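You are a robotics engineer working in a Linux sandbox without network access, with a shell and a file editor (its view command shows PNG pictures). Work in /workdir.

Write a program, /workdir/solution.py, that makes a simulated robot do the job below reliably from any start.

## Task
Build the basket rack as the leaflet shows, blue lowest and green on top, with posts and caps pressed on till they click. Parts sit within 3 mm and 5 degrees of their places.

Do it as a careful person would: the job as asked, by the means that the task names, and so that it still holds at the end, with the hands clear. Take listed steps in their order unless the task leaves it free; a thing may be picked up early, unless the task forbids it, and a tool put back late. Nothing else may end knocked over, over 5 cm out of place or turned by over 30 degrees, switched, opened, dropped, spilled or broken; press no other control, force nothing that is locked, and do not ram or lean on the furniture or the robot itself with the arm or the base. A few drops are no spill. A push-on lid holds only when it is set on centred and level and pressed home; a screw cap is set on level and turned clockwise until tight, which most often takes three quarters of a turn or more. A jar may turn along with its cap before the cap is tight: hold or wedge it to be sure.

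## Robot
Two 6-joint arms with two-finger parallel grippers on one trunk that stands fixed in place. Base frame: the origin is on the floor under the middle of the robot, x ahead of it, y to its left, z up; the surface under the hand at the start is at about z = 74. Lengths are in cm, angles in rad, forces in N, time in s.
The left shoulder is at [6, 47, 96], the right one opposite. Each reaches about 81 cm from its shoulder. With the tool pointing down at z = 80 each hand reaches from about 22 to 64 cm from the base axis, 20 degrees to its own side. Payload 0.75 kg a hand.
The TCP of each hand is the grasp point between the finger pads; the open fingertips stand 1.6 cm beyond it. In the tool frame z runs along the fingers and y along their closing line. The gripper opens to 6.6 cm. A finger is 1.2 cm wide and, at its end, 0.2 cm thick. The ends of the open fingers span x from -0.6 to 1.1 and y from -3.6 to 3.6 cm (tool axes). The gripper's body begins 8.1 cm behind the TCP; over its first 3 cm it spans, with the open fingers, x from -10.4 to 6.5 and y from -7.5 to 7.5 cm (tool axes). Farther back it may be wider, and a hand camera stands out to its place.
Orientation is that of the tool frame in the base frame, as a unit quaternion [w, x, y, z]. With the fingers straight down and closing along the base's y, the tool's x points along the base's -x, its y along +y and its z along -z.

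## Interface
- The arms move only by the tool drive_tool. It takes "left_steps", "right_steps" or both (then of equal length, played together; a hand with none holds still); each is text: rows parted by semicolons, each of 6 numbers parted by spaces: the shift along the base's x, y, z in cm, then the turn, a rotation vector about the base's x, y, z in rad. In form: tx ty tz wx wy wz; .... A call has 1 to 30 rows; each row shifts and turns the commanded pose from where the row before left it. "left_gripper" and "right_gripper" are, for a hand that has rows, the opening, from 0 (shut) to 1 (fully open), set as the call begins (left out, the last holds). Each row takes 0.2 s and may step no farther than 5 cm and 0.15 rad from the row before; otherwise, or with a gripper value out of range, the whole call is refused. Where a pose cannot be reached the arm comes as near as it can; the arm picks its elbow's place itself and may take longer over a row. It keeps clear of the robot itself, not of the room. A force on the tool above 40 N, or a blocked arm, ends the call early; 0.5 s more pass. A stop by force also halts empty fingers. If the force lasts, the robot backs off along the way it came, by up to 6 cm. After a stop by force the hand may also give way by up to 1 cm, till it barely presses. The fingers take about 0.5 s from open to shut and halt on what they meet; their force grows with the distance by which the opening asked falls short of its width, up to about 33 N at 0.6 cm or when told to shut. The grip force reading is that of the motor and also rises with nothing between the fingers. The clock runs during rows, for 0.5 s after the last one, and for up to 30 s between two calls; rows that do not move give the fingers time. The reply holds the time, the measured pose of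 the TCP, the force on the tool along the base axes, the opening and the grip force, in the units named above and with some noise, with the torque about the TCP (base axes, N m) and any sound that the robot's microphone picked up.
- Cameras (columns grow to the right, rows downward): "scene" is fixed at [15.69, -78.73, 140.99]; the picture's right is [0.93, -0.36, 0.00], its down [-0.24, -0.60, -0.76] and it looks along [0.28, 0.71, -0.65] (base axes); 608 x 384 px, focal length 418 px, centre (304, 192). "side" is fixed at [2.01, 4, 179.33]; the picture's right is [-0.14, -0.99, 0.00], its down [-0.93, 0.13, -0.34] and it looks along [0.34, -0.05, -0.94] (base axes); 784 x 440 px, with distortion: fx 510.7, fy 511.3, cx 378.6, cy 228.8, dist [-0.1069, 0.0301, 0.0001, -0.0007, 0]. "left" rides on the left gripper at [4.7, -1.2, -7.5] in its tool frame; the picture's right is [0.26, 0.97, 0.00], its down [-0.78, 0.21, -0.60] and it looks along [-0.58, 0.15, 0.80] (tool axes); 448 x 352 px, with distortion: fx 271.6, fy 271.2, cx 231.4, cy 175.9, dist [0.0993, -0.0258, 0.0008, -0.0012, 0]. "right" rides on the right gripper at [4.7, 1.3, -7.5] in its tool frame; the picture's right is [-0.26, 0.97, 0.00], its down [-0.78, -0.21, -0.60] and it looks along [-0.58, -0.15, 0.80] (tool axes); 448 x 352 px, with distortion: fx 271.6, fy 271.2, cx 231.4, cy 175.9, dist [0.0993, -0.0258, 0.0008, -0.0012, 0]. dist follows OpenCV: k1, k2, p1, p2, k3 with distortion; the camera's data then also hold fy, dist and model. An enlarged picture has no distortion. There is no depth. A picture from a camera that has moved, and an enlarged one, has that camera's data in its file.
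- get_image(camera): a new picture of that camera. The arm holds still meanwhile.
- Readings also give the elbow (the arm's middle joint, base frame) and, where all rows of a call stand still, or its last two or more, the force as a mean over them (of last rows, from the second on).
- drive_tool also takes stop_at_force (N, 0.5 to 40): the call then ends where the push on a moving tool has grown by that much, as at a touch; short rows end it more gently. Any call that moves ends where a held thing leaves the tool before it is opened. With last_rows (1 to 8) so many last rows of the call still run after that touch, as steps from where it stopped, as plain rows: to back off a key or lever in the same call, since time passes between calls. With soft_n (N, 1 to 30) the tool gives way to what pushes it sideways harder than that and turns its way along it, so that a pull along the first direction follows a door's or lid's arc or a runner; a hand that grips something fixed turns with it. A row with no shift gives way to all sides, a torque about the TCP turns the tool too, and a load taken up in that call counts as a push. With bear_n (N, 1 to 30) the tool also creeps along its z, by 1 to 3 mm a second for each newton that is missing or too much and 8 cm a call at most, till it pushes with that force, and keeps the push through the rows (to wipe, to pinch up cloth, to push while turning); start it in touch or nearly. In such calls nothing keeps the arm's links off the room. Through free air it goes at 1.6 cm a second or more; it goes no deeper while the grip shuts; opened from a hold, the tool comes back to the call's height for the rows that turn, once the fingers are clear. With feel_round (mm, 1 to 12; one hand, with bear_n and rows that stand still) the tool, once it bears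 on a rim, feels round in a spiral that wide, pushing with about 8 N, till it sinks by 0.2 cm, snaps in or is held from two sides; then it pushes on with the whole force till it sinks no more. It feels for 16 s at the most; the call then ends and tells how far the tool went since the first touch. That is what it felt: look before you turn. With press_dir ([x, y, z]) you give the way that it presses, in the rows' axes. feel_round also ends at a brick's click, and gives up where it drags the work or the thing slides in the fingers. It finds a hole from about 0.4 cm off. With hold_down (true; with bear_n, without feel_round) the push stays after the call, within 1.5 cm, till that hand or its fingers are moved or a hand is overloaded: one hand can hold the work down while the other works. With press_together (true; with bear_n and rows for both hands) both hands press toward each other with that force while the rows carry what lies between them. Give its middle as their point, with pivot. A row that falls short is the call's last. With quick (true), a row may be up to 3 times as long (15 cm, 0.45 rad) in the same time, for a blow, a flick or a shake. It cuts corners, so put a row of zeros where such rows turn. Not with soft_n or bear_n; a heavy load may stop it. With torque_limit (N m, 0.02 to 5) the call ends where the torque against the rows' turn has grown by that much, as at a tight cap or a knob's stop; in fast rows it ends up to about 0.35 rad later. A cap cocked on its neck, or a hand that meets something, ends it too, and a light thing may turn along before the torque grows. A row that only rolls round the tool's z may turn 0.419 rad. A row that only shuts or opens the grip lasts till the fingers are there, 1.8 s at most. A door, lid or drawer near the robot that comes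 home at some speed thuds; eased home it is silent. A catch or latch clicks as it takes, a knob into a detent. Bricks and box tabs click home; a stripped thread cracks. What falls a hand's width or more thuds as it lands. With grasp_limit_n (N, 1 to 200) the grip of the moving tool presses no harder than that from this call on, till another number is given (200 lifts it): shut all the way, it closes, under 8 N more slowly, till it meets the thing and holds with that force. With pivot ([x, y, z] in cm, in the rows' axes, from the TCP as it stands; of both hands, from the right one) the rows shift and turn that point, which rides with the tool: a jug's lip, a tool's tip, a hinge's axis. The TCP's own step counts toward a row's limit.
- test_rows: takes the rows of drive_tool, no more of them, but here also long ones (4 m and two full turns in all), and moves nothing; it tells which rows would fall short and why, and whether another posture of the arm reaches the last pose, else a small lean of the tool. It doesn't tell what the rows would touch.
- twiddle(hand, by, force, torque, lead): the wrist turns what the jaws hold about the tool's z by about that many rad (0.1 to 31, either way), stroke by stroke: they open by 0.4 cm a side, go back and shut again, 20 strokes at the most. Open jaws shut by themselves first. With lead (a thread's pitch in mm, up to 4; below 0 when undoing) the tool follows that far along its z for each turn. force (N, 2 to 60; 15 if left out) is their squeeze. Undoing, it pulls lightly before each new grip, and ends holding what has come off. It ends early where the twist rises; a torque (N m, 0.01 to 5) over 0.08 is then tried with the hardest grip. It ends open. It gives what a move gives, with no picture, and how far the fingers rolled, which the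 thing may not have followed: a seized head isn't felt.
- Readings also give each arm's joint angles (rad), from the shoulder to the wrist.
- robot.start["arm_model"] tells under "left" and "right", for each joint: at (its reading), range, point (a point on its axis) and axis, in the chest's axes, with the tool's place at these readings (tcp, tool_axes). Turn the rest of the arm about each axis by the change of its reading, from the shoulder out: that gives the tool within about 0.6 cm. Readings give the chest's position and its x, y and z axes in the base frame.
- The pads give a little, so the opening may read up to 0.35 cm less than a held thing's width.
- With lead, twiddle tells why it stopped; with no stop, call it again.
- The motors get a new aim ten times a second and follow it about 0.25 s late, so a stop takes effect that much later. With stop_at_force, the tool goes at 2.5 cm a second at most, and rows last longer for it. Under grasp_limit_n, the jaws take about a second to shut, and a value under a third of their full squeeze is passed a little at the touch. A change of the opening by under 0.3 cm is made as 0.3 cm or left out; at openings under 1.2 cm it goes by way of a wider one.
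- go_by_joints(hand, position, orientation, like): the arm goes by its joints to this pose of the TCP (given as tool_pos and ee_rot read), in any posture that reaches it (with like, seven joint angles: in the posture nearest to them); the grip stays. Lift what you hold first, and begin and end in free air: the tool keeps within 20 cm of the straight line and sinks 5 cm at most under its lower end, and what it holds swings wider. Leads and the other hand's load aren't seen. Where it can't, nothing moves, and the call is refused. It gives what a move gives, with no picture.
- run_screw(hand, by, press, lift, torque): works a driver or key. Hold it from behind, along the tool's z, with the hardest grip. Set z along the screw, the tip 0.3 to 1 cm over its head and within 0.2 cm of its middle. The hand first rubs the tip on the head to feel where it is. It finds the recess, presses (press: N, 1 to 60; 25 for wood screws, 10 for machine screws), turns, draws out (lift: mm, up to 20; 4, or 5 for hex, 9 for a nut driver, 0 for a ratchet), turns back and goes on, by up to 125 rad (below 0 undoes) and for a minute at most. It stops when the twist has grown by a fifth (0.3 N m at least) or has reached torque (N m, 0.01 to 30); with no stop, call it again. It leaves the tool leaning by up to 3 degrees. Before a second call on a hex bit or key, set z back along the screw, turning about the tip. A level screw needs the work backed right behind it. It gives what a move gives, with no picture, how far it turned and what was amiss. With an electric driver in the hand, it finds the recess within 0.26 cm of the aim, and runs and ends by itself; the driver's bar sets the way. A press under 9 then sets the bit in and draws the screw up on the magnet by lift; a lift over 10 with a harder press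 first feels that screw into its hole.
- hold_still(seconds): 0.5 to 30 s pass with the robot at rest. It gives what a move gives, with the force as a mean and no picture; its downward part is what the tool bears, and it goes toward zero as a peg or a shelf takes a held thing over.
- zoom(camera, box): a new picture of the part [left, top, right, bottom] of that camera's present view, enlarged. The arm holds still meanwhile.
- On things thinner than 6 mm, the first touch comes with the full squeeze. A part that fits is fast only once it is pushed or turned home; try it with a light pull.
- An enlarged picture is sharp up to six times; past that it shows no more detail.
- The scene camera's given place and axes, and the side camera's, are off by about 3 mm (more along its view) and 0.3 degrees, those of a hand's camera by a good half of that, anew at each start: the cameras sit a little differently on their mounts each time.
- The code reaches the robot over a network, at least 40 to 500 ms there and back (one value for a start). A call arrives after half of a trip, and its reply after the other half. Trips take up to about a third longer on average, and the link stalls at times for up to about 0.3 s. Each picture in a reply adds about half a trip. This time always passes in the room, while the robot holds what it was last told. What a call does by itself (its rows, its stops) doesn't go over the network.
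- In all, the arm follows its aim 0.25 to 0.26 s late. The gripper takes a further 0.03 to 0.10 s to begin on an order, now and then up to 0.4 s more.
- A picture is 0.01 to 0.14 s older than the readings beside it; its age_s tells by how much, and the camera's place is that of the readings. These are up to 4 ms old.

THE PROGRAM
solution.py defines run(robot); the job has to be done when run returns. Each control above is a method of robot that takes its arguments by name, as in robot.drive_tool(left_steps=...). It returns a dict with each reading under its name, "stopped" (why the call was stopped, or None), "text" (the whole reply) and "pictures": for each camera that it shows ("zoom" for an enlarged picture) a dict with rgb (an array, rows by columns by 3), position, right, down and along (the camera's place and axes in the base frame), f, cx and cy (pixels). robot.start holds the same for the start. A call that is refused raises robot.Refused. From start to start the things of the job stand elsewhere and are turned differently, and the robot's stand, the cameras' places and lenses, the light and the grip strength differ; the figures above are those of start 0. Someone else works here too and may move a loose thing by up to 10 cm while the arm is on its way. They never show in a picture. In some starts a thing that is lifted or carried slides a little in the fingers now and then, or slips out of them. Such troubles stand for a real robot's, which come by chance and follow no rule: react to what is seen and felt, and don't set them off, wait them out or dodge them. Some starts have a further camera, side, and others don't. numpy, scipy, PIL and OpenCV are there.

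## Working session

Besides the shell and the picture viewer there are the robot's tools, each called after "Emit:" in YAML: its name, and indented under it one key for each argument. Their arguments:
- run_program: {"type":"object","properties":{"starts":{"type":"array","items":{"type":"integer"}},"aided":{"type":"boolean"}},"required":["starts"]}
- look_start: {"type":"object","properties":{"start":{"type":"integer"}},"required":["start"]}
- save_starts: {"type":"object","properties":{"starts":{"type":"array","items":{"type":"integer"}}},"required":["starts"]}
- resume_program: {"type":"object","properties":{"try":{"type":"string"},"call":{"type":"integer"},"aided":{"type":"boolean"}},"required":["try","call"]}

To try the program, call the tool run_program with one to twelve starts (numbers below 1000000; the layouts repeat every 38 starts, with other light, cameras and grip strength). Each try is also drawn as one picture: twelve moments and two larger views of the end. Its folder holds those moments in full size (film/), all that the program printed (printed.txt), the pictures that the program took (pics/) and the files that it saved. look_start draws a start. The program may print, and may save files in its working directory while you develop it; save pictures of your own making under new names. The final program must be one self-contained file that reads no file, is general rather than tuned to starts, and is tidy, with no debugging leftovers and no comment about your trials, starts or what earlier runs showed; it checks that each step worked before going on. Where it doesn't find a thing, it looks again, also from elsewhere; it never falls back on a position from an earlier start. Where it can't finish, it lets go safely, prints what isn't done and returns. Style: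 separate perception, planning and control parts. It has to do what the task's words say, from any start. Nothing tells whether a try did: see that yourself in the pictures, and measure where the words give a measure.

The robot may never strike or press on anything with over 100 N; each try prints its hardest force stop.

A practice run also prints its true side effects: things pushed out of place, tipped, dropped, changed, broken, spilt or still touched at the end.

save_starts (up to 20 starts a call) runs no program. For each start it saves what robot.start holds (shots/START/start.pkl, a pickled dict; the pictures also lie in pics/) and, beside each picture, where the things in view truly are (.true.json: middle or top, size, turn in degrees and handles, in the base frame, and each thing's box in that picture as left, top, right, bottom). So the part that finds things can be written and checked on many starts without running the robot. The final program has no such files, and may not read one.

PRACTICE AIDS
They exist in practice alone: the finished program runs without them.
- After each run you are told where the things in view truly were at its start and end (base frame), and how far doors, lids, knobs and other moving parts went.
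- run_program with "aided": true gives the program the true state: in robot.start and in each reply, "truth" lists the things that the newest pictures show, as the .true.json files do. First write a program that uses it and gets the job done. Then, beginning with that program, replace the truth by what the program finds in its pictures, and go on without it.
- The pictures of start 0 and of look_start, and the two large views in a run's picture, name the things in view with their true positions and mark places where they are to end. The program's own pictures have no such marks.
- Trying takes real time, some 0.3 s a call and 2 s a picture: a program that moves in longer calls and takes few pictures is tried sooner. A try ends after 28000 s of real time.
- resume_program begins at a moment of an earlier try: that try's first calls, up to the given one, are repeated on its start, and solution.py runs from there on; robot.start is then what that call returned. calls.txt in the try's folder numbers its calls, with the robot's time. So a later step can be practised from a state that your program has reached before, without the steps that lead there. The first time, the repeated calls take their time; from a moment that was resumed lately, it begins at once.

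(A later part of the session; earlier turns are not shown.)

```bash
cd /workdir; cat src/d0_vision.py
```

```text
# =============================================================================
# Perception: pictures, edges and pose fitting
# =============================================================================

# Hue of each colour as an angle in the plane of log colour ratios, and its least saturation.
HUES = {"pink": (-0.35, 0.14), "yellow": (0.87, 0.42), "green": (2.45, 0.13), "blue": (-2.85, 0.17)}
EDGE_SPACING = 5.0      # px between the points at which an edge is measured


class Unknown:
    """Numbers to be fitted, with a Gaussian belief about them."""

    def __init__(self, spread):
        self.value = np.zeros(len(spread))
        self.expected = self.value.copy()
        self.information = np.diag(1 / np.square(np.asarray(spread, float)))
        self.covariance = np.diag(np.square(spread))


class Placement:
    """A pose that is a function of unknowns."""

    def __init__(self, function, *unknowns):
        self.function, self.unknowns = function, unknowns

    @classmethod
    def fixed(cls, pose):
        return cls(lambda: pose)

    @classmethod
    def near(cls, pose, spread, pivot=None):
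        """Free to shift along and turn about the axes of a pivot frame, by so much each."""
        pivot = frame(pose[:3, 3]) if pivot is None else pivot
        rest, free = inverse(pivot) @ pose, np.flatnonzero(spread)

        def function(values):
            step = np.zeros(6)
            step[free] = values
            return pivot @ frame(step[:3], rotation(step[3:])) @ rest
        return cls(function, Unknown(np.asarray(spread, float)[free]))

    def then(self, other):
        """The placement of something that is placed in this one's frame."""
        count = len(self.unknowns)
        return Placement(lambda *v: self.function(*v[:count]) @ other.function(*v[count:]),
                         *self.unknowns, *other.unknowns)

    def pose(self):
        return self.function(*(unknown.value for unknown in self.unknowns))

    def motions(self):
        """For each unknown, the twists about the base's origin that its numbers cause."""
        values = [unknown.value for unknown in self.unknowns]
        back, result = inverse(self.function(*values)), []
        for k, value in enumerate(values):
            change = np.array([self.function(*values[:k], value + step, *values[k + 1:]) @ back
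                               for step in 1e-6 * np.eye(len(value))]) * 1e6
            result.append((self.unknowns[k], change[:, (0, 1, 2, 2, 0, 1), (3, 3, 3, 1, 2, 0)].T))
        return result

    def uncertainty(self):
        """Standard deviations of the position and of the orientation, each along its worst axis."""
        to_origin = np.eye(6)
        to_origin[:3, 3:] = np.cross(np.eye(3), self.pose()[:3, 3]).T
        covariance = sum((to_origin @ twists @ unknown.covariance @ twists.T @ to_origin.T
                          for unknown, twists in self.motions()), np.zeros((6, 6)))
        return tuple(math.sqrt(np.linalg.eigvalsh(covariance[k:k + 3, k:k + 3])[-1]) for k in (0, 3))


class Body:
    """A thing with a shape, a colour and a pose in the base frame."""

    def __init__(self, kind, colour, pose):
        self.kind, self.colour, self.shape = kind, colour, SHAPES[kind]
        self.set_pose(pose)

    def set_pose(self, pose):
        self.pose, self.placement = pose, Placement.fixed(pose)

    @property
    def middle(self):
        return apply(self.pose, self.shape.middle)


def chroma(rgb, cast=(0.0, 0.0)):
    """Two log colour ratios that don't change with brightness."""
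    log = np.log(rgb + 6.0)
    red, green, blue = log[..., 0], log[..., 1], log[..., 2]
    return red - 0.5 * (green + blue) - cast[0], 0.866 * (green - blue) - cast[1]


def has_colour(rgb, colour, cast):
    """Which pixels have that colour; white stands for any light enough grey."""
    a, b = chroma(rgb, cast)
    if colour == "white":
        return (a * a + b * b < 0.17 ** 2) & (rgb[..., 1] > 60)
    hue, saturation = HUES[colour]
    along, across = a * math.cos(hue) + b * math.sin(hue), b * math.cos(hue) - a * math.sin(hue)
    width = 0.2 if colour == "yellow" else 0.48
    return (along > saturation) & (np.abs(across) < width * along) & (rgb.sum(-1) > 100)


def camera_pose(picture):
    axes = np.column_stack([picture["right"], picture["down"], picture["along"]])
    return frame(picture["position"], orthonormal(axes))


class View:
    """An undistorted picture with its camera's placement and what blocks its sight."""

    def __init__(self, picture, placement=None, cast=None):
        self.rgb = np.ascontiguousarray(picture["rgb"], np.uint8)
        self.focal, self.centre = float(picture["f"]), np.array([picture["cx"], picture["cy"]]) - 0.5
        self.size = np.array(self.rgb.shape[1::-1])
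        self.placement = placement or Placement.fixed(camera_pose(picture))
        self.pose = self.placement.pose()
        self.cast = table_level(self)[1] if cast is None else cast
        self.name = None
        self.screens = []       # (shape, pose in the camera's frame)

    def frozen(self):
        """The same view with its camera held where it has been fitted."""
        view = copy.copy(self)
        view.placement = Placement.fixed(self.pose)
        return view

    def project(self, points):
        """Pixels and depths of points in the base frame."""
        local = (np.asarray(points) - self.pose[:3, 3]) @ self.pose[:3, :3]
        depth = np.maximum(local[..., 2], 1e-3)
        return self.centre + self.focal * local[..., :2] / depth[..., None], depth

    def rays(self, pixels):
        """Directions in the base frame, of unit depth, through pixels."""
        flat = (np.asarray(pixels) - self.centre) / self.focal
        return flat @ self.pose[:3, :2].T + self.pose[:3, 2]

    def on_level(self, pixels, height):
        rays = self.rays(pixels)
        return self.pose[:3, 3] + rays * ((height - self.pose[2, 3]) / np.minimum(rays[..., 2:], -1e-3))

    def contains(self, pixels, margin=0):
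        return np.all((pixels >= margin) & (pixels <= self.size - 1 - margin), axis=-1)

    def may_show(self, body):
        local = apply(inverse(self.pose), body.middle)
        low, high = -self.centre / self.focal, (self.size - self.centre) / self.focal
        outside = np.r_[(low * local[2] - local[:2]) / np.hypot(low, 1),
                        (local[:2] - high * local[2]) / np.hypot(high, 1)]
        return outside.max() < body.shape.radius

    def sample(self, pixels):
        pixels = np.asarray(pixels, np.float32)
        grid = pixels.reshape(len(pixels), -1, 2)
        colours = cv2.remap(self.rgb, grid, None, cv2.INTER_LINEAR, borderMode=cv2.BORDER_REPLICATE)
        return colours.reshape(pixels.shape[:-1] + (3,)).astype(np.float32)

    def trace(self, pixels, bodies):
        """What the model shows at pixels: index of the body (-1 none, -2 screen), depth, normal."""
        rays, eye = self.rays(pixels), self.pose[:3, 3]
        directions = unit(rays)
        owner, depth = np.full(len(rays), -1), np.full(len(rays), 1e4)
        normal = np.zeros((len(rays), 3))
        solids = [(k, body.shape, body.pose) for k, body in enumerate(bodies)]
        solids += [(-2, shape, self.pose @ pose) for shape, pose in self.screens]
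        for k, shape, pose in solids:
            toward, axes = apply(pose, shape.middle) - eye, pose[:3, :3]
            close = np.flatnonzero(toward @ toward - (directions @ toward) ** 2 < shape.radius ** 2)
            if len(close):
                reach, facing = shape.cast((eye - pose[:3, 3]) @ axes, rays[close] @ axes)
                won = reach < depth[close]
                close = close[won]
                owner[close], depth[close], normal[close] = k, reach[won], facing[won] @ axes.T
        return owner, depth, normal


class Sighting:
    """The edges of one body that should show in one view, and where they were found."""

    def __init__(self, view, body, points, tangents, outline):
        self.view, self.body = view, body
        self.points, self.tangents, self.outline = points, tangents, outline
        self.across = self.targets = self.found = None

    def search(self, reach):
        """Looks for each edge up to so many pixels to either side of where it is expected."""
        view, colour = self.view, self.body.colour
        pixels, along, self.across, _ = edge_pixels(view, self.body.pose, self.points, self.tangents)
        steps = np.arange(-reach - 3, reach + 4)
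        line = pixels[:, None] + steps[:, None] * self.across[:, None]
        profile = view.sample(line[:, None] + np.array([-1.3, 0, 1.3])[:, None, None]
                              * along[:, None, None]).mean(1)
        contrast = norm(profile[:, 2:] - profile[:, :-2], axis=-1)
        before, strength, after = contrast[:, 1:-3], contrast[:, 2:-2], contrast[:, 3:-1]
        own = has_colour(profile, colour, view.cast)
        inside, outside = own[:, :-6], own[:, 6:]
        if colour == "white":
            level = profile.sum(-1)
            border = inside & (~outside | (level[:, :-6] > 1.2 * level[:, 6:]))
        else:
            border = (inside | own[:, 1:-5]) & ~outside
        valid = np.where(self.outline[:, None], border, inside & outside & (reach <= 3))
        valid &= (strength >= before) & (strength > after) & (strength > 9)
        valid &= view.contains(line[:, 3:-3], 3)
        score = valid * np.sqrt(strength) * np.exp(-0.5 * (steps[3:-3] / reach) ** 2)
        pick = np.arange(len(pixels)), score.argmax(1)
        curve = np.maximum(2 * strength[pick] - before[pick] - after[pick], 1e-3)
        offset = pick[1] - reach + 0.5 * (after[pick] - before[pick]) / curve
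        self.found = valid[pick]
        self.targets = pixels + np.where(self.found, offset, 0)[:, None] * self.across

    def errors(self):
        pixels, _ = self.view.project(apply(self.body.pose, self.points))
        return ((self.targets - pixels) * self.across).sum(1)

    def equations(self, tolerance):
        """Robust normal equations for a twist of the body against the camera."""
        view = self.view
        points = apply(self.body.pose, self.points)
        pixels, depth = view.project(points)
        errors = ((self.targets - pixels) * self.across).sum(1)
        local = np.column_stack([self.across * view.focal,
                                 -(self.across * (pixels - view.centre)).sum(1)]) / depth[:, None]
        slope = local @ view.pose[:3, :3].T
        rows = np.hstack([slope, np.cross(points, slope)])
        noise = 0.8 ** 2 + (0.025 * view.focal / depth) ** 2
        weight = self.found * np.where(self.outline, 1.0, 0.4) / noise
        weight = weight / (1 + (errors / tolerance) ** 2) ** 2
        return rows.T @ (rows * weight[:, None]), rows.T @ (weight * errors)

    def matched(self, tolerance=1.5):
        """For each point of the outline, whether the picture has its edge there."""
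        return (self.found & (np.abs(self.errors()) < tolerance))[self.outline]


def edge_pixels(view, pose, points, tangents):
    """Pixels of a body's edge points, the directions along and across the edge, and depths."""
    pixels, depth = view.project(apply(pose, points))
    along = unit(view.project(apply(pose, points + 0.01 * tangents))[0] - pixels)
    return pixels, along, along[:, ::-1] * (1, -1), depth


def expected_edges(view, subjects, scene):
    """Sightings of the subjects' edges that nothing in the scene hides from the view."""
    scene = [body for body in dict.fromkeys([*subjects, *scene]) if view.may_show(body)]
    candidates, probes = [], []
    for k, body in enumerate(scene):
        if body not in subjects:
            continue
        eye = apply(inverse(body.pose), view.pose[:3, 3])
        spacing = EDGE_SPACING * max(norm(eye - body.shape.middle), 6.0) / view.focal
        points, tangents = body.shape.contour(eye, max(spacing, 0.012 * body.shape.radius))
        pixels, _, across, depth = edge_pixels(view, body.pose, points, tangents)
        keep = view.contains(pixels, 4) & (depth > 1.5)
        if keep.any():
            candidates.append((k, body, points[keep], tangents[keep], depth[keep]))
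            probes += [pixels[keep] + side * across[keep] for side in (-0.3, 0.3, -3.0, 3.0)]
    if not candidates:
        return []
    traced, start, sightings = view.trace(np.vstack(probes), scene), 0, []
    for k, body, points, tangents, depth in candidates:
        owner, reach, normal = (item[start:start + 4 * len(points)].reshape(4, len(points), *item.shape[1:])
                                for item in traced)
        start += 4 * len(points)
        slack = 0.05 + 1.5 * np.sqrt(0.6 * depth / view.focal)
        visible = (((owner[:2] == k) & (np.abs(reach[:2] - depth) < slack)).any(0)
                   & (reach[:2] > depth - slack).all(0)
                   & ~((owner != k) & (reach < depth - slack)).any(0))
        alike = np.array([other.colour == body.colour for other in scene] + [False, False])[owner]
        outline = (alike[0] & ~alike[1] & ~alike[3]) | (alike[1] & ~alike[0] & ~alike[2])
        crease = alike.all(0) & ((normal[0] * normal[1]).sum(1) < 0.6)
        keep = visible & (outline | crease)
        if keep.sum() >= 4:
            tangents = np.where(alike[0, :, None], tangents, -tangents)
            sightings.append(Sighting(view, body, points[keep], tangents[keep], outline[keep]))
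    return sightings


def observe(views, subjects, scene, reach):
    sightings = [s for view in views for s in expected_edges(view, subjects, scene)]
    for sighting in sightings:
        sighting.search(reach)
    return sightings


def solve(sightings, tolerances):
    """Fits the unknowns in the placements of the sightings' views and bodies to the found edges."""
    items = list(dict.fromkeys(item for s in sightings for item in (s.view, s.body)))
    unknowns = list(dict.fromkeys(u for item in items for u in item.placement.unknowns))
    if not unknowns:
        return
    ends = np.cumsum([0] + [len(unknown.value) for unknown in unknowns])
    slots = {u: np.arange(start, end) for u, start, end in zip(unknowns, ends, ends[1:])}
    motions = {item: np.zeros((6, ends[-1])) for item in items}
    for item in items:
        item.pose = item.placement.pose()
        for unknown, twists in item.placement.motions():
            motions[item][:, slots[unknown]] += twists
    for tolerance in tolerances:
        matrix, vector = np.zeros((ends[-1], ends[-1])), np.zeros(ends[-1])
        for unknown, slot in slots.items():
            matrix[np.ix_(slot, slot)] = unknown.information
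            vector[slot] = unknown.information @ (unknown.expected - unknown.value)
        for sighting in sightings:
            motion = motions[sighting.body] - motions[sighting.view]
            used = np.flatnonzero(motion.any(0))
            square, pull = sighting.equations(tolerance)
            matrix[np.ix_(used, used)] += motion[:, used].T @ square @ motion[:, used]
            vector[used] += motion[:, used].T @ pull
        covariance = np.linalg.inv(matrix)
        step = covariance @ vector
        for unknown, slot in slots.items():
            unknown.value = unknown.value + step[slot]
            unknown.covariance = covariance[np.ix_(slot, slot)]
        for item in items:
            item.pose = item.placement.pose()


def adjust(views, subjects, scene=(), reaches=(10, 5, 3, 2)):
    """Finds the subjects' edges and fits to them, again and again with a shrinking reach."""
    for item in (*views, *subjects):
        item.pose = item.placement.pose()
    for reach in reaches:
        sightings = observe(views, subjects, scene, reach)
        solve(sightings, (1.2 * reach, 0.7 * reach, 0.5 * reach))
    return sightings


def support(sightings, body):
    """The share of a body's expected outline that the pictures bear out, and its point count."""
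    matches = [s.matched() for s in sightings if s.body is body]
    count = sum(len(match) for match in matches)
    return sum(match.sum() for match in matches) / max(count, 1), count


def table_level(view):
    """Brightness of the bare table in a view, with its colour cast."""
    rgb = view.rgb[::6, ::6].astype(np.float32)
    rows, columns = np.mgrid[:view.size[1]:6, :view.size[0]:6]
    spots = view.on_level(np.stack([columns, rows], -1), TABLE)
    a, b = chroma(rgb)
    bare = (np.hypot(a, b) < 0.2) & (rgb[..., 1] > 55)
    on_top = bare & inside_work_area(spots)
    bare = on_top if on_top.sum() > 50 else bare
    if not bare.any():
        return 100.0, (0.0, 0.0)
    return np.median(rgb[bare].mean(1)), (np.median(a[bare]), np.median(b[bare]))


def colour_masks(view):
    """For each of the parts' colours, the pixels that have it."""
    rgb = cv2.GaussianBlur(view.rgb, (3, 3), 0.7).astype(np.float32)
    masks = {colour: has_colour(rgb, colour, view.cast) for colour in (*HUES, "white")}
    masks["white"] &= rgb.mean(-1) > 1.33 * table_level(view)[0]
    return masks


def best_aim(view, bodies, span):
    """The turn of the camera, up to span about each axis, that lays the bodies on their colours."""
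    screens, view.screens = view.screens, []
    grid = np.mgrid[-40:view.size[0] + 40:6, -40:view.size[1] + 40:6].reshape(2, -1).T
    owner = view.trace(grid, bodies)[0]
    view.screens = screens
    masks = colour_masks(view)
    dark = view.rgb.max(-1) < 60
    votes = np.array([cv2.GaussianBlur(np.where(mask, 1, np.where(dark, 0.1, -0.6)).astype(np.float32),
                                       (0, 0), 2) for mask in masks.values()])
    votes[:, (0, -1)] = votes[:, :, (0, -1)] = 0.1
    layer = np.array([list(masks).index(bodies[k].colour) for k in owner[owner >= 0]], int)
    weight = 1 / np.sqrt(np.bincount(layer, minlength=1)[layer] + 10.0)
    rays = view.rays(grid[owner >= 0]) @ view.pose[:3, :3]
    best = np.zeros(3)
    for size, count in ((span, 11), (span / 5, 7)):
        steps = np.linspace(-size, size, count)
        turns = best + np.array(list(itertools.product(steps, steps, steps[1::2])))
        turned = rays @ np.array([rotation(turn) for turn in turns])
        pixels = np.clip(view.centre + view.focal * turned[..., :2] / turned[..., 2:] + 0.5,
                         0, view.size - 1).astype(int)
        best = turns[np.argmax(votes[layer, pixels[..., 1], pixels[..., 0]] @ weight
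                               - norm(turns, axis=1))]
    return view.pose[:3, :3] @ best
```

```bash
cd /workdir; cat src/d1_detect.py src/d2_survey.py src/d3_eyes.py src/d4_track.py; cat exp/debug.py; cat runs/010_start0/trace.txt | head -120
```

```text
# =============================================================================
# Perception: finding parts
# =============================================================================

def lying_freely(body, spread=1.5):
    """A placement that lets a resting body slide and turn on its support."""
    return Placement.near(body.pose, (spread, spread, 0, 0, 0, 0.2 * spread), frame(body.middle))


def look_alikes(body):
    """Bodies in the same spot that a rough look could take for this one, itself first."""
    upright = body.pose[2, 2] > 0.7
    count = 4 if body.kind == "cup" else 1 if upright or body.kind == "basket" else 2
    pivot = frame(body.middle)
    return [Body(body.kind, body.colour, pivot @ turn_z(2 * math.pi * k / count) @ inverse(pivot) @ body.pose)
            for k in range(count)]


def agreement(sightings):
    """Between -1 and 1: how closely the pictures bear out all the expected edges."""
    total = weight = 0.0
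    for s in sightings:
        weights = np.where(s.outline, 1.0, 0.4)
        total += weights @ (2 * s.found * np.exp(-0.5 * (s.errors() / 1.3) ** 2) - 1)
        weight += weights.sum()
    return total / (weight + 5)


def best_fitting(candidates, views, scene, reaches=(6, 3, 2)):
    """Fits each resting candidate to the views; gives the best one with its sightings."""
    fits = []
    for body in candidates:
        body.placement = lying_freely(body)
        sightings = adjust(views, [body], scene, reaches)
        fits.append((agreement(sightings) if sightings else -1, body, sightings))
    return max(fits, key=lambda fit: fit[0])[1:]


class Finder:
    """Searches a view for patches of the parts' colours that no known body accounts for."""

    def __init__(self, view, scene):
        self.view, self.scene = view, []
        self.masks = {colour: mask.astype(np.uint8) for colour, mask in colour_masks(view).items()}
        # What a pixel without the colour says against a part being there.
        self.against = np.where(view.rgb.max(-1) < 0.55 * table_level(view)[0], 0.2, 1).astype(np.float32)
        for body in scene:
            self.explain(body)

    def outline(self, shape, pose):
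        pixels, _ = self.view.project(apply(pose, shape.vertices))
        return cv2.convexHull(np.clip(pixels, -1e4, 1e4).astype(np.float32))[:, 0]

    def explain(self, body):
        self.scene.append(body)
        if self.view.may_show(body):
            polygon = np.round(self.outline(body.shape, body.pose)).astype(np.int32)
            cv2.fillConvexPoly(self.masks[body.colour], polygon, 0)
            cv2.polylines(self.masks[body.colour], [polygon], True, 0, 4)
            cv2.fillConvexPoly(self.against, polygon, 0.4)

    def patches(self, colour, level):
        """The pixels of each patch that is about as large as some of the parts, largest first."""
        count, labels, stats, centres = cv2.connectedComponentsWithStats(self.masks[colour])
        least, most = {"white": (1.5, 70), "yellow": (5, 150)}.get(colour, (60, 600))
        for k in 1 + np.argsort(-stats[1:, cv2.CC_STAT_AREA])[:30]:
            spot = self.view.on_level(centres[k], level + 1)
            area = stats[k, cv2.CC_STAT_AREA] * (self.view.project(spot)[1] / self.view.focal) ** 2
            if inside_work_area(spot) and least < area < most and stats[k, cv2.CC_STAT_AREA] > 40:
                yield np.argwhere(labels == k)[:, ::-1]

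    def match(self, patch, colour, kind, rest, period, level):
        """The pose in which a resting part's outline best covers a patch, and two scores for it."""
        view, shape = self.view, SHAPES[kind]
        height = level + apply(rest, shape.middle)[2]
        spot = view.on_level(patch.mean(0), height)
        radius = 1.35 * shape.radius * view.focal / view.project(spot)[1]
        scale = min(1.0, 22 / radius)
        low = patch.min(0) - 1.3 * radius
        size = np.ceil((np.ptp(patch, axis=0) + 2.6 * radius) * scale).astype(int) + 3
        votes = cv2.warpAffine(np.where(self.masks[colour] > 0, np.float32(1), -self.against),
                               np.column_stack([scale * np.eye(2), -scale * low]),
                               tuple(size.tolist()), borderValue=-0.1)
        half, best = math.ceil(radius * scale), (-np.inf, 0, None)
        for yaw in np.linspace(0, period, max(1, round(period / 0.2)), False):
            turned = turn_z(yaw) @ rest
            polygon = self.outline(shape, shifted(turned, (*spot[:2], level))) - patch.mean(0)
            stencil = np.zeros((2 * half + 1, 2 * half + 1), np.float32)
            cv2.fillConvexPoly(stencil, np.round(16 * (0.96 * scale * polygon + half)).astype(np.int32),
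                               1, shift=4)
            _, score, _, corner = cv2.minMaxLoc(cv2.matchTemplate(votes, stencil, cv2.TM_CCORR))
            if score / scale ** 2 > best[0]:
                place = view.on_level(low + np.add(corner, half) / scale, height)
                best = score / scale ** 2, score / stencil.sum(), shifted(turned, (*place[:2], level))
        return best

    def identify(self, patch, colour, kinds, level, any_rest):
        """The part that a patch shows, or None."""
        matches = [(*self.match(patch, colour, kind, rest, period, level), kind)
                   for kind in kinds for rest, period in RESTS[kind][:None if any_rest else 1]]
        top = max(match[0] for match in matches)
        candidates = [body for score, share, pose, kind in matches if share > 0.3 and score > 0.7 * top
                      for body in look_alikes(Body(kind, colour, pose))]
        if candidates:
            reaches = (14, 7, 3, 2) if kinds == ["basket"] else (6, 3, 2)
            body, sightings = best_fitting(candidates, [self.view], self.scene, reaches)
            share, count = support(sightings, body)
            in_view = self.view.contains(self.outline(body.shape, body.pose)).mean()
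            if share > 0.62 and count >= 8 and in_view > (0.5 if body.kind == "basket" else 0.9):
                return body
        return None

    def find(self, wanted, level=TABLE, any_rest=False):
        """New bodies of the wanted kinds and colours that rest on the level."""
        found = []
        for colour in dict.fromkeys(colour for _, colour in wanted):
            kinds = [kind for kind, other in wanted if other == colour]
            tried, searching = set(), True
            while searching:
                searching = False
                for patch in list(self.patches(colour, level)):
                    key = len(patch), *patch[0]
                    if key in tried or self.masks[colour][patch[:, 1], patch[:, 0]].mean() < 0.9:
                        continue
                    tried.add(key)
                    body = self.identify(patch, colour, kinds, level, any_rest)
                    if body and not any(overlap(body, other) for other in self.scene):
                        self.explain(body)
                        found.append(body)
                        searching = True
        return found


def overlap(body, other):
    """Whether two bodies would lie well inside each other."""
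    if norm(body.middle - other.middle) > body.shape.radius + other.shape.radius:
        return False
    for one, two in ((body, other), (other, body)):
        core = one.shape.middle + np.vstack([share * (one.shape.vertices - one.shape.middle)
                                             for share in (0.2, 0.6)])
        if (two.shape.distance(apply(inverse(two.pose) @ one.pose, core)) < -0.1).mean() > 0.03:
            return True
    return body.kind == other.kind and norm(body.middle - other.middle) < 1.5


class Survey:
    """Fits the parts on the table and the errors of arms and cameras to a growing set of views."""

    def __init__(self):
        self.views, self.postponed, self.sightings = [], [], []
        self.placements = {}

    @property
    def bodies(self):
        return list(self.placements)

    def register(self, view):
        """The edges of the known bodies in a view whose pose is still rough, or None."""
        placement, pose = view.placement, view.placement.pose()
        shift, turn = placement.uncertainty()
        view.pose = pose
        if turn > 0.012:
            pose = nudged(pose, np.r_[0, 0, 0, best_aim(view, self.bodies, min(0.15, 3 * turn))])
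        view.placement = Placement.near(pose, [shift + 0.1] * 3 + [turn + 0.003] * 3)
        for body in self.bodies:
            body.set_pose(body.pose)
        if turn > 0.004:
            adjust([view], self.bodies, reaches=(16, 9))
        for body in self.bodies:
            body.placement = lying_freely(body, 0.3)
        sightings = adjust([view], self.bodies, reaches=(7, 3))
        view.placement = placement
        good = [s for s in sightings if support([s], s.body)[0] > 0.5]
        return good if sum(s.outline.sum() for s in good) > 80 and len(good) > 1 or turn < 0.004 else None

    def add(self, view, trusted=False):
        sightings = self.register(view) if self.bodies else None
        if sightings is None and not trusted:
            self.postponed.append(view)
            self.fit((2,))
            return
        self.views.append(view)
        self.sightings += sightings or []
        self.fit((100, 10, 2))
        self.search(view)

    def search(self, view):
        found = Finder(view, self.bodies).find(KIT)
        self.placements.update({body: lying_freely(body) for body in found})
        self.sightings += observe([view], found, self.bodies, 2)

    def fit(self, tolerances):
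        for body, placement in self.placements.items():
            body.placement, body.pose = placement, placement.pose()
        solve(self.sightings, tolerances)
        for view in self.views:
            view.pose = view.placement.pose()

    def review(self):
        """Settles which way round each part lies, and drops what the views don't agree on."""
        postponed, self.postponed = self.postponed, []
        for view in postponed:
            self.add(view)
        views, ranking = [view.frozen() for view in self.views], {}
        for body in self.bodies:
            del self.placements[body]
            seen = sorted(observe(views, [body], self.bodies, 6), key=lambda s: -s.found[s.outline].sum())
            if not seen:
                continue
            body, _ = best_fitting(look_alikes(body), [s.view for s in seen[:4]], self.bodies)
            shares = [support([s], body)[0] for s in observe(views, [body], self.bodies, 2)
                      if s.outline.sum() >= 8]
            if len(shares) > 1 and np.mean(shares) > 0.45:
                self.placements[body], ranking[body] = lying_freely(body), np.mean(shares)
        for key, count in KIT.items():
            alike = sorted((b for b in ranking if (b.kind, b.colour) == key), key=ranking.get, reverse=True)
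            for body in alike[count:]:
                del self.placements[body]
        for reach in (4, 2):
            self.sightings = observe(self.views, self.bodies, (), reach)
            self.fit((reach, 0.5 * reach))

    def missing(self):
        return [key for key, count in KIT.items()
                if sum((body.kind, body.colour) == key for body in self.bodies) < count]


class Eyes:
    """Takes views with the robot's cameras."""

    def __init__(self, robot, arms):
        self.robot, self.arms = robot, arms
        self.lenses = {name: dict(picture, rgb=np.zeros_like(picture["rgb"]))
                       for name, picture in robot.start["pictures"].items()}
        self.fixed = {name: Placement.near(camera_pose(lens), (0.3, 0.3, 1.2, 0.005, 0.005, 0.005),
                                           camera_pose(lens))
                      for name, lens in self.lenses.items() if name not in arms}
        self.casts = {name: [] for name in self.lenses}

    def blank(self, name):
        """What a camera's view would be like now, without a picture."""
        arm = self.arms.get(name)
        pose = arm.tool @ arm.model.true_mount() if arm else self.fixed[name].pose()
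        view = View(self.lenses[name], Placement.fixed(pose), (0, 0))
        view.screens = self.screens(name, pose)
        return view

    def screens(self, name, camera):
        solids = []
        for side, arm in self.arms.items():
            solids.append((finger_shape(arm.opening, 0.12), arm.tool))
            if side != name:
                solids += arm_solids(arm.model, arm.q)
        return [(shape, inverse(camera) @ pose) for shape, pose in solids]

    def look(self, name, points=None):
        """A new view, enlarged about the points if any are given."""
        blank = self.blank(name)
        low, high = np.zeros(2), blank.size
        if points is not None:
            pixels = np.clip(blank.project(points)[0], 0, blank.size)
            half = blank.size / 2 * np.clip(((np.ptp(pixels, axis=0) + 16) / blank.size).max(), 1 / 5, 1)
            middle = np.clip((pixels.min(0) + pixels.max(0)) / 2, half, blank.size - half)
            low, high = middle - half, middle + half
        picture = self.robot.zoom(camera=name, box=[round(v) for v in (*low, *high)])["pictures"]["zoom"]
        arm, placement = self.arms.get(name), self.fixed.get(name)
        if arm:
            arm.read_q = arm.model.joints(camera_pose(picture) @ inverse(arm.model.mount), arm.read_q)
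            placement = arm.model.camera_placement(arm.read_q).then(
                Placement.near(np.eye(4), [0.04] * 3 + [0.0013] * 3))
        view = View(picture, placement)
        view.name = name
        if points is None and len(self.casts[name]) < 7:
            self.casts[name].append(view.cast)
        view.cast = np.median(self.casts[name] or [view.cast], axis=0)
        view.screens = self.screens(name, self.blank(name).pose)
        return view

    def look_at(self, bodies, scene, names, focus=None):
        """Views of the bodies by those of the named cameras that can see them."""
        views = []
        for name in names:
            points = [apply(s.body.pose, s.points[s.outline])
                      for s in expected_edges(self.blank(name), bodies, scene)]
            points = np.vstack([np.zeros((0, 3)), *points])
            if focus is not None:
                points = points[norm(points - focus, axis=1) < 15]
            if len(points) >= 5:
                views.append(self.look(name, np.vstack([points + step for step in (1.5, -1.5)])).frozen())
        return views


# =============================================================================
# Perception: keeping track of the parts
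# =============================================================================

class Rack:
    """The parts built so far, each with its seat in the blue basket's frame."""

    def __init__(self, pose):
        self.pose, self.seats = pose, {}

    def add(self, body, seat):
        self.seats[body] = seat
        self.move(self.pose)

    def move(self, pose):
        self.pose = pose
        for body, seat in self.seats.items():
            body.set_pose(pose @ seat)

    def top_tier(self):
        """The highest basket and what stands or hangs on it."""
        bodies = list(self.seats)
        return bodies[max((k for k, body in enumerate(bodies) if body.kind == "basket"), default=0):]

    def loosen(self):
        """Lets the whole rack be fitted anew; gives its placement."""
        level = frame((*self.pose[:2, 3], TABLE)) @ turn_z(heading(self.pose[:3, 0]))
        placement = Placement.near(level, (0.5, 0.5, 0.08, 0, 0, 0.05))
        for body, seat in self.seats.items():
            body.placement = placement.then(Placement.fixed(seat))
        return placement


def slackened(views, firm=None):
    """The views, each but that of the firm camera free to be off by a little."""
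    views = [view.frozen() for view in views]
    for view in views:
        if view.name != firm:
            view.placement = Placement.near(view.pose, [0.1] * 3 + [0.001] * 3)
    return views


def fit_held(views, arm, body, rack, scene):
    """Fits a held part and the top of the rack together; gives the support for each."""
    pads = arm.tool @ frame(FINGER_END - 0.8 * UP)
    expected, rack_pose, tier = inverse(pads) @ body.pose, rack.pose, rack.top_tier()
    slides = [(0, 0, 0), (0, 0.7, 0), (0, 0, 0.2), (0, 0, -0.2), (0.7, 0, 0), (-0.7, 0, 0), (0, -0.7, 0),
              (0, 0, 0.45), (0, 0, -0.45)]
    fits = []
    for across, along, swivel in slides:
        start = pads @ frame((across, 0, along)) @ turn_y(swivel) @ expected
        body.placement = Placement.near(start, (0.25, 0.1, 0.25, 0.012, 0.06, 0.012), pads)
        rack.move(rack_pose)
        placement = rack.loosen()
        sightings = adjust(slackened(views, arm.side), [body, *tier], scene, (12, 6, 3, 2))
        fits.append((agreement([s for s in sightings if s.body is body]) - 0.01 * len(fits), body.pose,
                     placement.pose(), support(sightings, body)[0],
                     support(sightings, tier[0])[0] if tier else 1.0))
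        if fits[-1][3] > 0.8:
            break
    _, pose, rack_pose, *shares = max(fits, key=lambda fit: fit[0])
    body.set_pose(pose)
    rack.move(rack_pose)
    return shares


# ---- development instrumentation
import pickle, time, traceback
np.set_printoptions(precision=2, suppress=True, linewidth=200)
_D=dict(n=0,t=0,f=open('trace.txt','w'),b=None,k=0,truth=None)
def LOG(*a): print('[%d %.0fs c%.0f]'%(_D['n'],_D['t'],time.process_time()),*a,file=_D['f'],flush=True)
class _Robot:
    def __init__(s,r): s.r=r; s.start=r.start; s.Refused=r.Refused
    def __getattr__(s,name):
        def call(**kw):
            _D['n']+=1; r=getattr(s.r,name)(**kw); _D['t']=r.get('time',_D['t'])
            if r.get('truth'): _D['truth']=r['truth']
            if name!='zoom':
                ex=[l for l in r['text'].split('\n') if not l.startswith(('left_','right_','left joints','right joints','time','chest','head'))]
                if ex or r['stopped']: LOG('  REPLY',r['stopped'],ex)
            return r
        return call
def _f(x):
    if isinstance(x,Body): return '%s(%.1f,%.1f,%.1f)'%(x.kind if x.kind!='basket' else x.colour,*x.middle)
    if isinstance(x,Arm): return x.side
    if isinstance(x,Transfer): return 'T[%.1f %s w%.1f sk%.1f %s -> %s]'%(x.cost,x.side,x.grasp.width,x.grasp.skew,_f(x.pick),_f(x.place))
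    if isinstance(x,Stance): return '<%s %.1f p%s z%s q%s o%s>'%(_f(x.subject),x.cost,x.tool[:3,3].round(),x.tool[:3,2].round(1),x.q.round(1),x.opening)
    if isinstance(x,np.ndarray): return str(x[:3,3].round(1)) if x.shape==(4,4) else str(x)
    if isinstance(x,(list,tuple)): return '['+' '.join(_f(v) for v in x[:4])+']'
    if isinstance(x,float): return '%.2f'%x
    return 'fn' if callable(x) else str(x)
def _wrap(cls,name,before=True,after=None):
    f=getattr(cls,name,None)
    if f is None: return
    def g(s,*a,**k):
        if before: LOG(name,*map(_f,a))
        try: r=f(s,*a,**k)
        except Setback as e:
            if not hasattr(e,'seen'): e.seen=1; LOG('SETBACK in',name,e)
            raise
        if after: LOG('  ',name,after(s,r,*a))
        return r
    setattr(cls,name,g)
for _n in ('pick','set_down','seat_held','set_aside','make_room','mount','recover','take_stock','press_corner'): _wrap(Builder,_n)
_wrap(Builder,'survey',False,lambda s,r:'%d %s site %s %.2f'%(len(s.loose),' '.join(map(_f,s.loose)),s.rack.pose[:2,3],heading(s.rack.pose[:3,0])))
_wrap(Builder,'watch',False,lambda s,r,a,*_:'%s %s %s'%(r,a.side,a.tool[:3,3]))
_wrap(Builder,'check_on',False,lambda s,r,a,b:_f(b))
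_wrap(Builder,'seated_tool',False,lambda s,r,*_:'err mm/mrad %s'%(difference(s.holder.tool,r)*[10,10,10,1e3,1e3,1e3]).round(1))
_wrap(Arm,'nudge',False,lambda s,r,p,F=0:'%s F%d %s'%((difference(s.tool,p)*[10,10,10,1e3,1e3,1e3]).round(1),F,s.force.round()))
_wrap(Arm,'lower',False,lambda s,r,*_:_f(r)); _wrap(Arm,'press',False,lambda s,r,*_:_f(r)); _wrap(Arm,'grip',False,lambda s,r,*_:_f(s.opening))
def _draw(S,tag):
    ims=[]
    for v in dict.fromkeys(g.view for g in S):
        im=v.rgb[...,::-1].copy()
        for g in S:
            if g.view is v:
                px,_=v.project(apply(g.body.pose,g.points)); ok=g.found&(np.abs(g.errors())<1.5)
                for p,o,l in zip(px,ok,g.outline): cv2.circle(im,tuple(int(v) for v in np.clip(p*16,-1e6,1e6)),12,((0,255,0) if l else (255,0,0)) if o else ((0,0,255) if l else (255,0,255)),-1,cv2.LINE_AA,4)
        ims.append(cv2.resize(im,(im.shape[1]*300//im.shape[0],300),interpolation=cv2.INTER_AREA))
    if ims: cv2.imwrite('fit%04d.jpg'%_D['n'],np.hstack(ims))
_adjust=adjust
def adjust(*a,**k):
    _D['S']=_adjust(*a,**k); return _D['S']
_fit_held=fit_held
def fit_held(views,arm,body,rack,scene):
    p,rp=body.pose,rack.pose; r=_fit_held(views,arm,body,rack,scene); P=arm.tool@frame(FINGER_END-.8*UP); K=[10,10,10,1e3,1e3,1e3]
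    LOG('   fit_held',_f(r),' '.join('%s:%.2f/%d'%(s.view.name,*support([s],body)) for s in _D['S'] if s.body is body),'slid',(difference(inverse(P)@body.pose@inverse(p)@P,np.eye(4))*K).round(1),'rack',(difference(rack.pose,rp)*K).round(1)[[0,1,2,5]]); _draw(_D['S'],'held'); return r
def run(robot):
    b=_D['b']=Builder(_Robot(robot))
    try: b.build(); LOG('DONE')
    except BaseException as e: LOG(traceback.format_exc()); print('FAILED',repr(e))
[42 79s c8]    survey 18 blue(52.1,-7.2,76.8) green(53.8,-30.6,76.8) cup(26.0,-25.7,76.5) divider(33.2,8.0,76.0) cup(32.6,21.9,76.5) post(31.6,-43.6,75.0) post(42.5,-42.9,75.0) post(30.4,-34.7,75.0) post(36.8,-23.7,75.0) post(28.7,-13.4,75.0) post(37.6,1.0,75.0) post(26.0,32.5,75.0) pink(53.6,21.1,76.8) post(46.7,38.1,75.0) cap(22.6,2.1,75.2) cap(37.4,-10.5,75.2) cap(39.1,19.6,75.2) cap(34.0,-15.3,75.2) site [36.5  3. ] 1.57
[42 79s c8] make_room 0
[42 79s c8] set_aside divider(33.2,8.0,76.0) [[36.5  3.  97.3]]
[42 79s c10] set_aside post(37.6,1.0,75.0) [[30.1 12.4 78.5] [42.9 12.4 78.5] [42.9 -6.4 78.5] [30.1 -6.4 78.5]]
[42 79s c11] pick T[1.4 left w2.1 sk0.0 <post(37.6,1.0,75.0) 0.5 p[37.  1. 76.] z[-0. -0. -1.] q[-1.   1.   1.  -0.   1.1 -1.7] o3.9000000000000004> -> <3 0.1 p[37. 31. 76.] z[-0. -0. -1.] q[-0.5  0.4  2.1 -0.   0.6  0.6] o3.9000000000000004>]
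[46 89s c11]    check_on post(37.5,1.0,75.0)
[48 92s c11]    nudge [-0.4 -0.3  0.9 -4.3 -3.9 -1.8] F0 [-7. 10.  2.]
[49 93s c11]    grip 1.95
[50 95s c11] set_down <3 0.1 p[37. 31. 76.] z[-0. -0. -1.] q[-0.5  0.4  2.1 -0.   0.6  0.6] o3.9000000000000004>
[53 101s c11]    nudge [-0.9  0.2 -0.3 -0.7  2.3 -0.6] F0 [-5.  3.  5.]
[53 101s c11]    lower 0.11
[54 103s c11]    grip 3.95
[58 104s c11]    check_on post(37.3,30.3,75.0)
[58 104s c11] set_aside divider(33.2,8.0,76.0) [[36.5  3.  97.3]]
[58 104s c12] pick T[0.1 right w0.3 sk0.0 <blue(52.1,-7.2,76.8) 0.1 p[ 46. -12.  77.] z[ 0.  0. -1.] q[ 0.7  0.8  1.2 -0.   1.1 -0.9] o2.1> -> <0 0.0 p[30. -1. 77.] z[ 0.  0. -1.] q[ 1.1  0.8  1.3 -0.   1.  -0.5] o2.1>]
[63 113s c12]    check_on blue(52.1,-7.3,76.8)
[65 117s c12]    nudge [-1.   0.  -0.2 -4.9 -3.   2.4] F0 [-7. -7.  2.]
[66 118s c12]    grip 0.24
[67 120s c12] set_down <0 0.0 p[30. -1. 77.] z[ 0.  0. -1.] q[ 1.1  0.8  1.3 -0.   1.  -0.5] o2.1>
[70 124s c12]    nudge [ 1.2  2.4  6.4 10.9 -7.   4. ] F0 [-5. -9.  7.]
[71 126s c12]    nudge [ 1.2  2.4  5.9 10.8 -7.   8. ] F0 [ 2.  5. 12.]
[71 126s c12]    lower 1.44
[72 127s c12]    grip 2.14
[76 129s c13] SETBACK in check_on the basket isn't where it was
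[76 129s c13] Traceback (most recent call last):
  File "solution.py", line 2211, in run
    try: b.build(); LOG('DONE')
         ~~~~~~~^^
  File "solution.py", line 2135, in build
    self.set_base()
    ~~~~~~~~~~~~~^^
  File "solution.py", line 2121, in set_base
    self.set_down(self.fetch([blue], [self.rack.pose]))
    ~~~~~~~~~~~~~^^^^^^^^^^^^^^^^^^^^^^^^^^^^^^^^^^^^^^
  File "solution.py", line 2178, in g
    try: r=f(s,*a,**k)
           ~^^^^^^^^^^
  File "solution.py", line 1972, in set_down
    self.check_on(arm, body)
    ~~~~~~~~~~~~~^^^^^^^^^^^
  File "solution.py", line 2178, in g
    try: r=f(s,*a,**k)
           ~^^^^^^^^^^
  File "solution.py", line 1892, in check_on
    raise Setback(f"the {body.kind} isn't where it was")
<run_path>.Setback: the basket isn't where it was
```

```bash
cd /workdir; cat tools/lib.py tools/build.py tools/lay.py; cat tmp/t16.py; cat src/c0_shapes.py | head -80; ls shots | head -30
```

```text
import sys, glob, pickle, time
sys.path[:0]=['/workdir/tools']
for _f in sorted(glob.glob('/workdir/src/*.py')): exec(compile(open(_f).read(),_f,'exec'))
from mont import mont
np.set_printoptions(precision=3, suppress=True, linewidth=170)
def true_bodies(T):
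    B=[]; cols=['blue','pink','green']
    for t in T:
        kind=t['name'].split()[-1]
        col=cols.pop(0) if kind=='basket' else 'white' if kind in('post','cap') else 'yellow'
        P=turn_z(np.radians(t['yaw']))
        c=np.array(t['centre'],float)
        if kind=='post': c[2]=75.05; P=frame(c)@P@turn_y(np.pi/2)@frame((0,0,-4.1))
        else: c[2]=74; P=frame(c)@P
        B.append(Body(kind,col,P))
    return B
def draw(view,sightings,scale=2):
    im=cv2.resize(view.rgb[...,::-1],None,fx=scale,fy=scale,interpolation=cv2.INTER_CUBIC)
    for s in sightings:
        if s.view is not view: continue
        px,_=view.project(apply(s.body.pose,s.points)); ok=s.found&(np.abs(s.errors())<1.5)
        for p,o,l in zip((px+0.5)*scale-0.5,ok,s.outline):
            cv2.circle(im,tuple(int(v) for v in np.clip(p*16,-1e6,1e6)),14,((0,255,0) if l else (255,0,0)) if o else ((0,0,255) if l else (255,0,255)),-1,cv2.LINE_AA,4)
    return im
def undist(p):
    p=dict(p)
    if 'dist' in p:
        K=np.array([[p['f'],0,p['cx']-.5],[0,p['fy'],p['cy']-.5],[0,0,1]]); K2=K.copy(); K2[1,1]=K[0,0]
        p['rgb']=cv2.undistort(p['rgb'],K,np.array(p['dist'],float),None,K2)
    return p
import sys, glob
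files=sorted(glob.glob('/workdir/src/*.py'))+sys.argv[1:]
open('/workdir/solution.py','w').write(''.join(open(f).read() for f in files))
compile(open('/workdir/solution.py').read(),'solution.py','exec')
import pickle, json, glob, numpy as np
def truth(s):
    T={}
    for f in glob.glob(f'shots/{s}/pics/*.true.json'):
        for t in json.load(open(f))['things']:
            T[(t['name'],tuple(t['centre']))]=t
    return list(T.values())
if __name__=='__main__':
  for s in range(20):
    d=pickle.load(open(f'shots/{s}/start.pkl','rb'))
    T=truth(s)
    from collections import Counter
    print(s, list(Counter(t['name'] for t in T).values()), 'L',d['left_tool_pos'],'R',d['right_tool_pos'], d['chest position'], d['arm_model']['left']['point'][1])
    print('   ', [(t['centre'],t['yaw'],t['size']) for t in T if t['name']=='rack basket'])
    print('   ', {k:(list(np.round(v['position']).astype(int).tolist()),v['f'],v['rgb'].shape[:2]) for k,v in d['pictures'].items()})
  print({(t['name'],tuple(t['size']),t['tilt']) for s in range(20) for t in truth(s)})
exec(open('tools/lib.py').read())
from lay import truth
st=pickle.load(open(f'shots/0/start.pkl','rb')); M={h:ArmModel(h,st) for h in SIDES}
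other={'left':'right','right':'left'}
for s in range(20):
    B=true_bodies(truth(s)); reg=Region(B); out=[]; t0=time.time()
    for b in B:
        L=[]
        for h in SIDES:
            R=Room(M[h],[(o.shape,o.pose) for o in B if o is not b]+arm_solids(M[other[h]],PARKED),reg)
            for g in grasps_of(b.kind):
                for p in equivalents(b.kind,b.pose): x=Stance(R,0,b.kind,p,g); x.cost+=g.cost; L.append(x)
        c=cheapest(L,12); c=c.cost if c else 99
        if c>2.2: out.append('%s(%.0f,%.0f,%.0f) %.1f'%(b.kind,*b.middle[:2],np.degrees(heading(b.pose[:3,2 if b.kind=='post' else 0])),c))
    print(s,'%.1fs'%(time.time()-t0),out)


# =============================================================================
# Shapes
# =============================================================================

BLOCK_EDGES = np.array([(i, i | bit) for bit in (1, 2, 4) for i in range(8) if not i & bit])
BLOCK_FACES = [[i for i in range(8) if bool(i & bit) == side]
               for bit in (1, 2, 4) for side in (False, True)]


def block(xs, ys, zs):
    """The eight corners of a box."""
    return np.array(list(itertools.product(xs, ys, zs)), float)


def taper(near, far):
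    """The eight corners of a solid between two rectangles, each given as (xs, ys, z)."""
    return np.array([(end[0][i], end[1][j], end[2])
                     for i in (0, 1) for j in (0, 1) for end in (near, far)], float)


class Shape:
    """A union of convex solids.

    blocks: six-sided solids by their corners; cones: (x, y, z0, z1, r0, r1)
    about an upright axis; domes: (x, y, z0, z1, r), half an ellipsoid.
    """

    def __init__(self, blocks=(), cones=(), domes=()):
        self.blocks = np.array(blocks, float).reshape(-1, 8, 3)
        self.cones = np.array(cones, float).reshape(-1, 6)
        self.domes = np.array(domes, float).reshape(-1, 5)
        faces = self.blocks[:, BLOCK_FACES]
        normals = unit(np.cross(faces[:, :, 3] - faces[:, :, 0], faces[:, :, 2] - faces[:, :, 1]))
        outward = faces.mean(2) - self.blocks.mean(1)[:, None]
        self.normals = normals * np.sign((normals * outward).sum(-1, keepdims=True))
        self.offsets = (self.normals * faces.mean(2)).sum(-1)
        # Round solids as (x, y, z0, z1, a, b, c) with radius^2 = a z^2 + 2 b z + c.
        rounds, boxes = [], list(self.blocks)
        for x, y, z0, z1, r0, r1 in self.cones:
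            slope, r = (r1 - r0) / (z1 - z0), max(r0, r1)
            base = r0 - slope * z0
            rounds.append((x, y, z0, z1, slope ** 2, slope * base, base ** 2))
            boxes.append(block((x - r, x + r), (y - r, y + r), (z0, z1)))
        for x, y, z0, z1, r in self.domes:
            k = (r / (z1 - z0)) ** 2
            rounds.append((x, y, z0, z1, -k, k * z0, r * r - k * z0 * z0))
            boxes.append(block((x - r, x + r), (y - r, y + r), (z0, z1)))
        self.rounds = np.array(rounds, float).reshape(-1, 7)
        self.lows, self.highs = np.min(boxes, axis=1), np.max(boxes, axis=1)
        self.corners = block(*zip(self.lows.min(0), self.highs.max(0)))
        self.middle = self.corners.mean(0)
        self.radius = norm(self.corners[0] - self.middle)
        self._creases = {}
        ring = np.array([turn_z(angle)[:3, 0] for angle in np.arange(12) * math.pi / 6])
        vertices = [self.blocks.reshape(-1, 3)]
        for x, y, z0, z1, r0, r1 in self.cones:
            vertices += [(x, y, z0) + r0 * ring, (x, y, z1) + r1 * ring]
        for x, y, z0, z1, r in self.domes:
            vertices += [(x, y, z0 + 0.7 * (z1 - z0)) + 0.71 * r * ring, [(x, y, z1)]]
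        self.vertices = np.vstack(vertices)

    def creases(self, spacing):
        """Points along the sharp edges, and the edges' directions there."""
        level = round(2 * math.log2(spacing))
        if level not in self._creases:
            spacing = 2 ** (level / 2)
            points, tangents = [], []
            for start, end in self.blocks[:, BLOCK_EDGES].reshape(-1, 2, 3):
                count = max(1, round(norm(end - start) / spacing))
                points.append(start + np.outer((np.arange(count) + 0.5) / count, end - start))
                tangents.append(np.tile(unit(end - start), (count, 1)))
            rings = {(x, y, z, r) for x, y, z0, z1, r0, r1 in self.cones
                     for z, r in ((z0, r0), (z1, r1))}
            for x, y, z, r in sorted(rings):
                angles = np.linspace(0, 2 * math.pi, max(10, round(6.3 * r / spacing)), False)
                radial = np.stack([np.cos(angles), np.sin(angles), 0 * angles], 1)
                points.append((x, y, z) + r * radial)
                tangents.append(np.cross(UP, radial))
0
1
10
11
12
13
14
15
16
17
18
19
2
3
4
5
6
7
8
9
```

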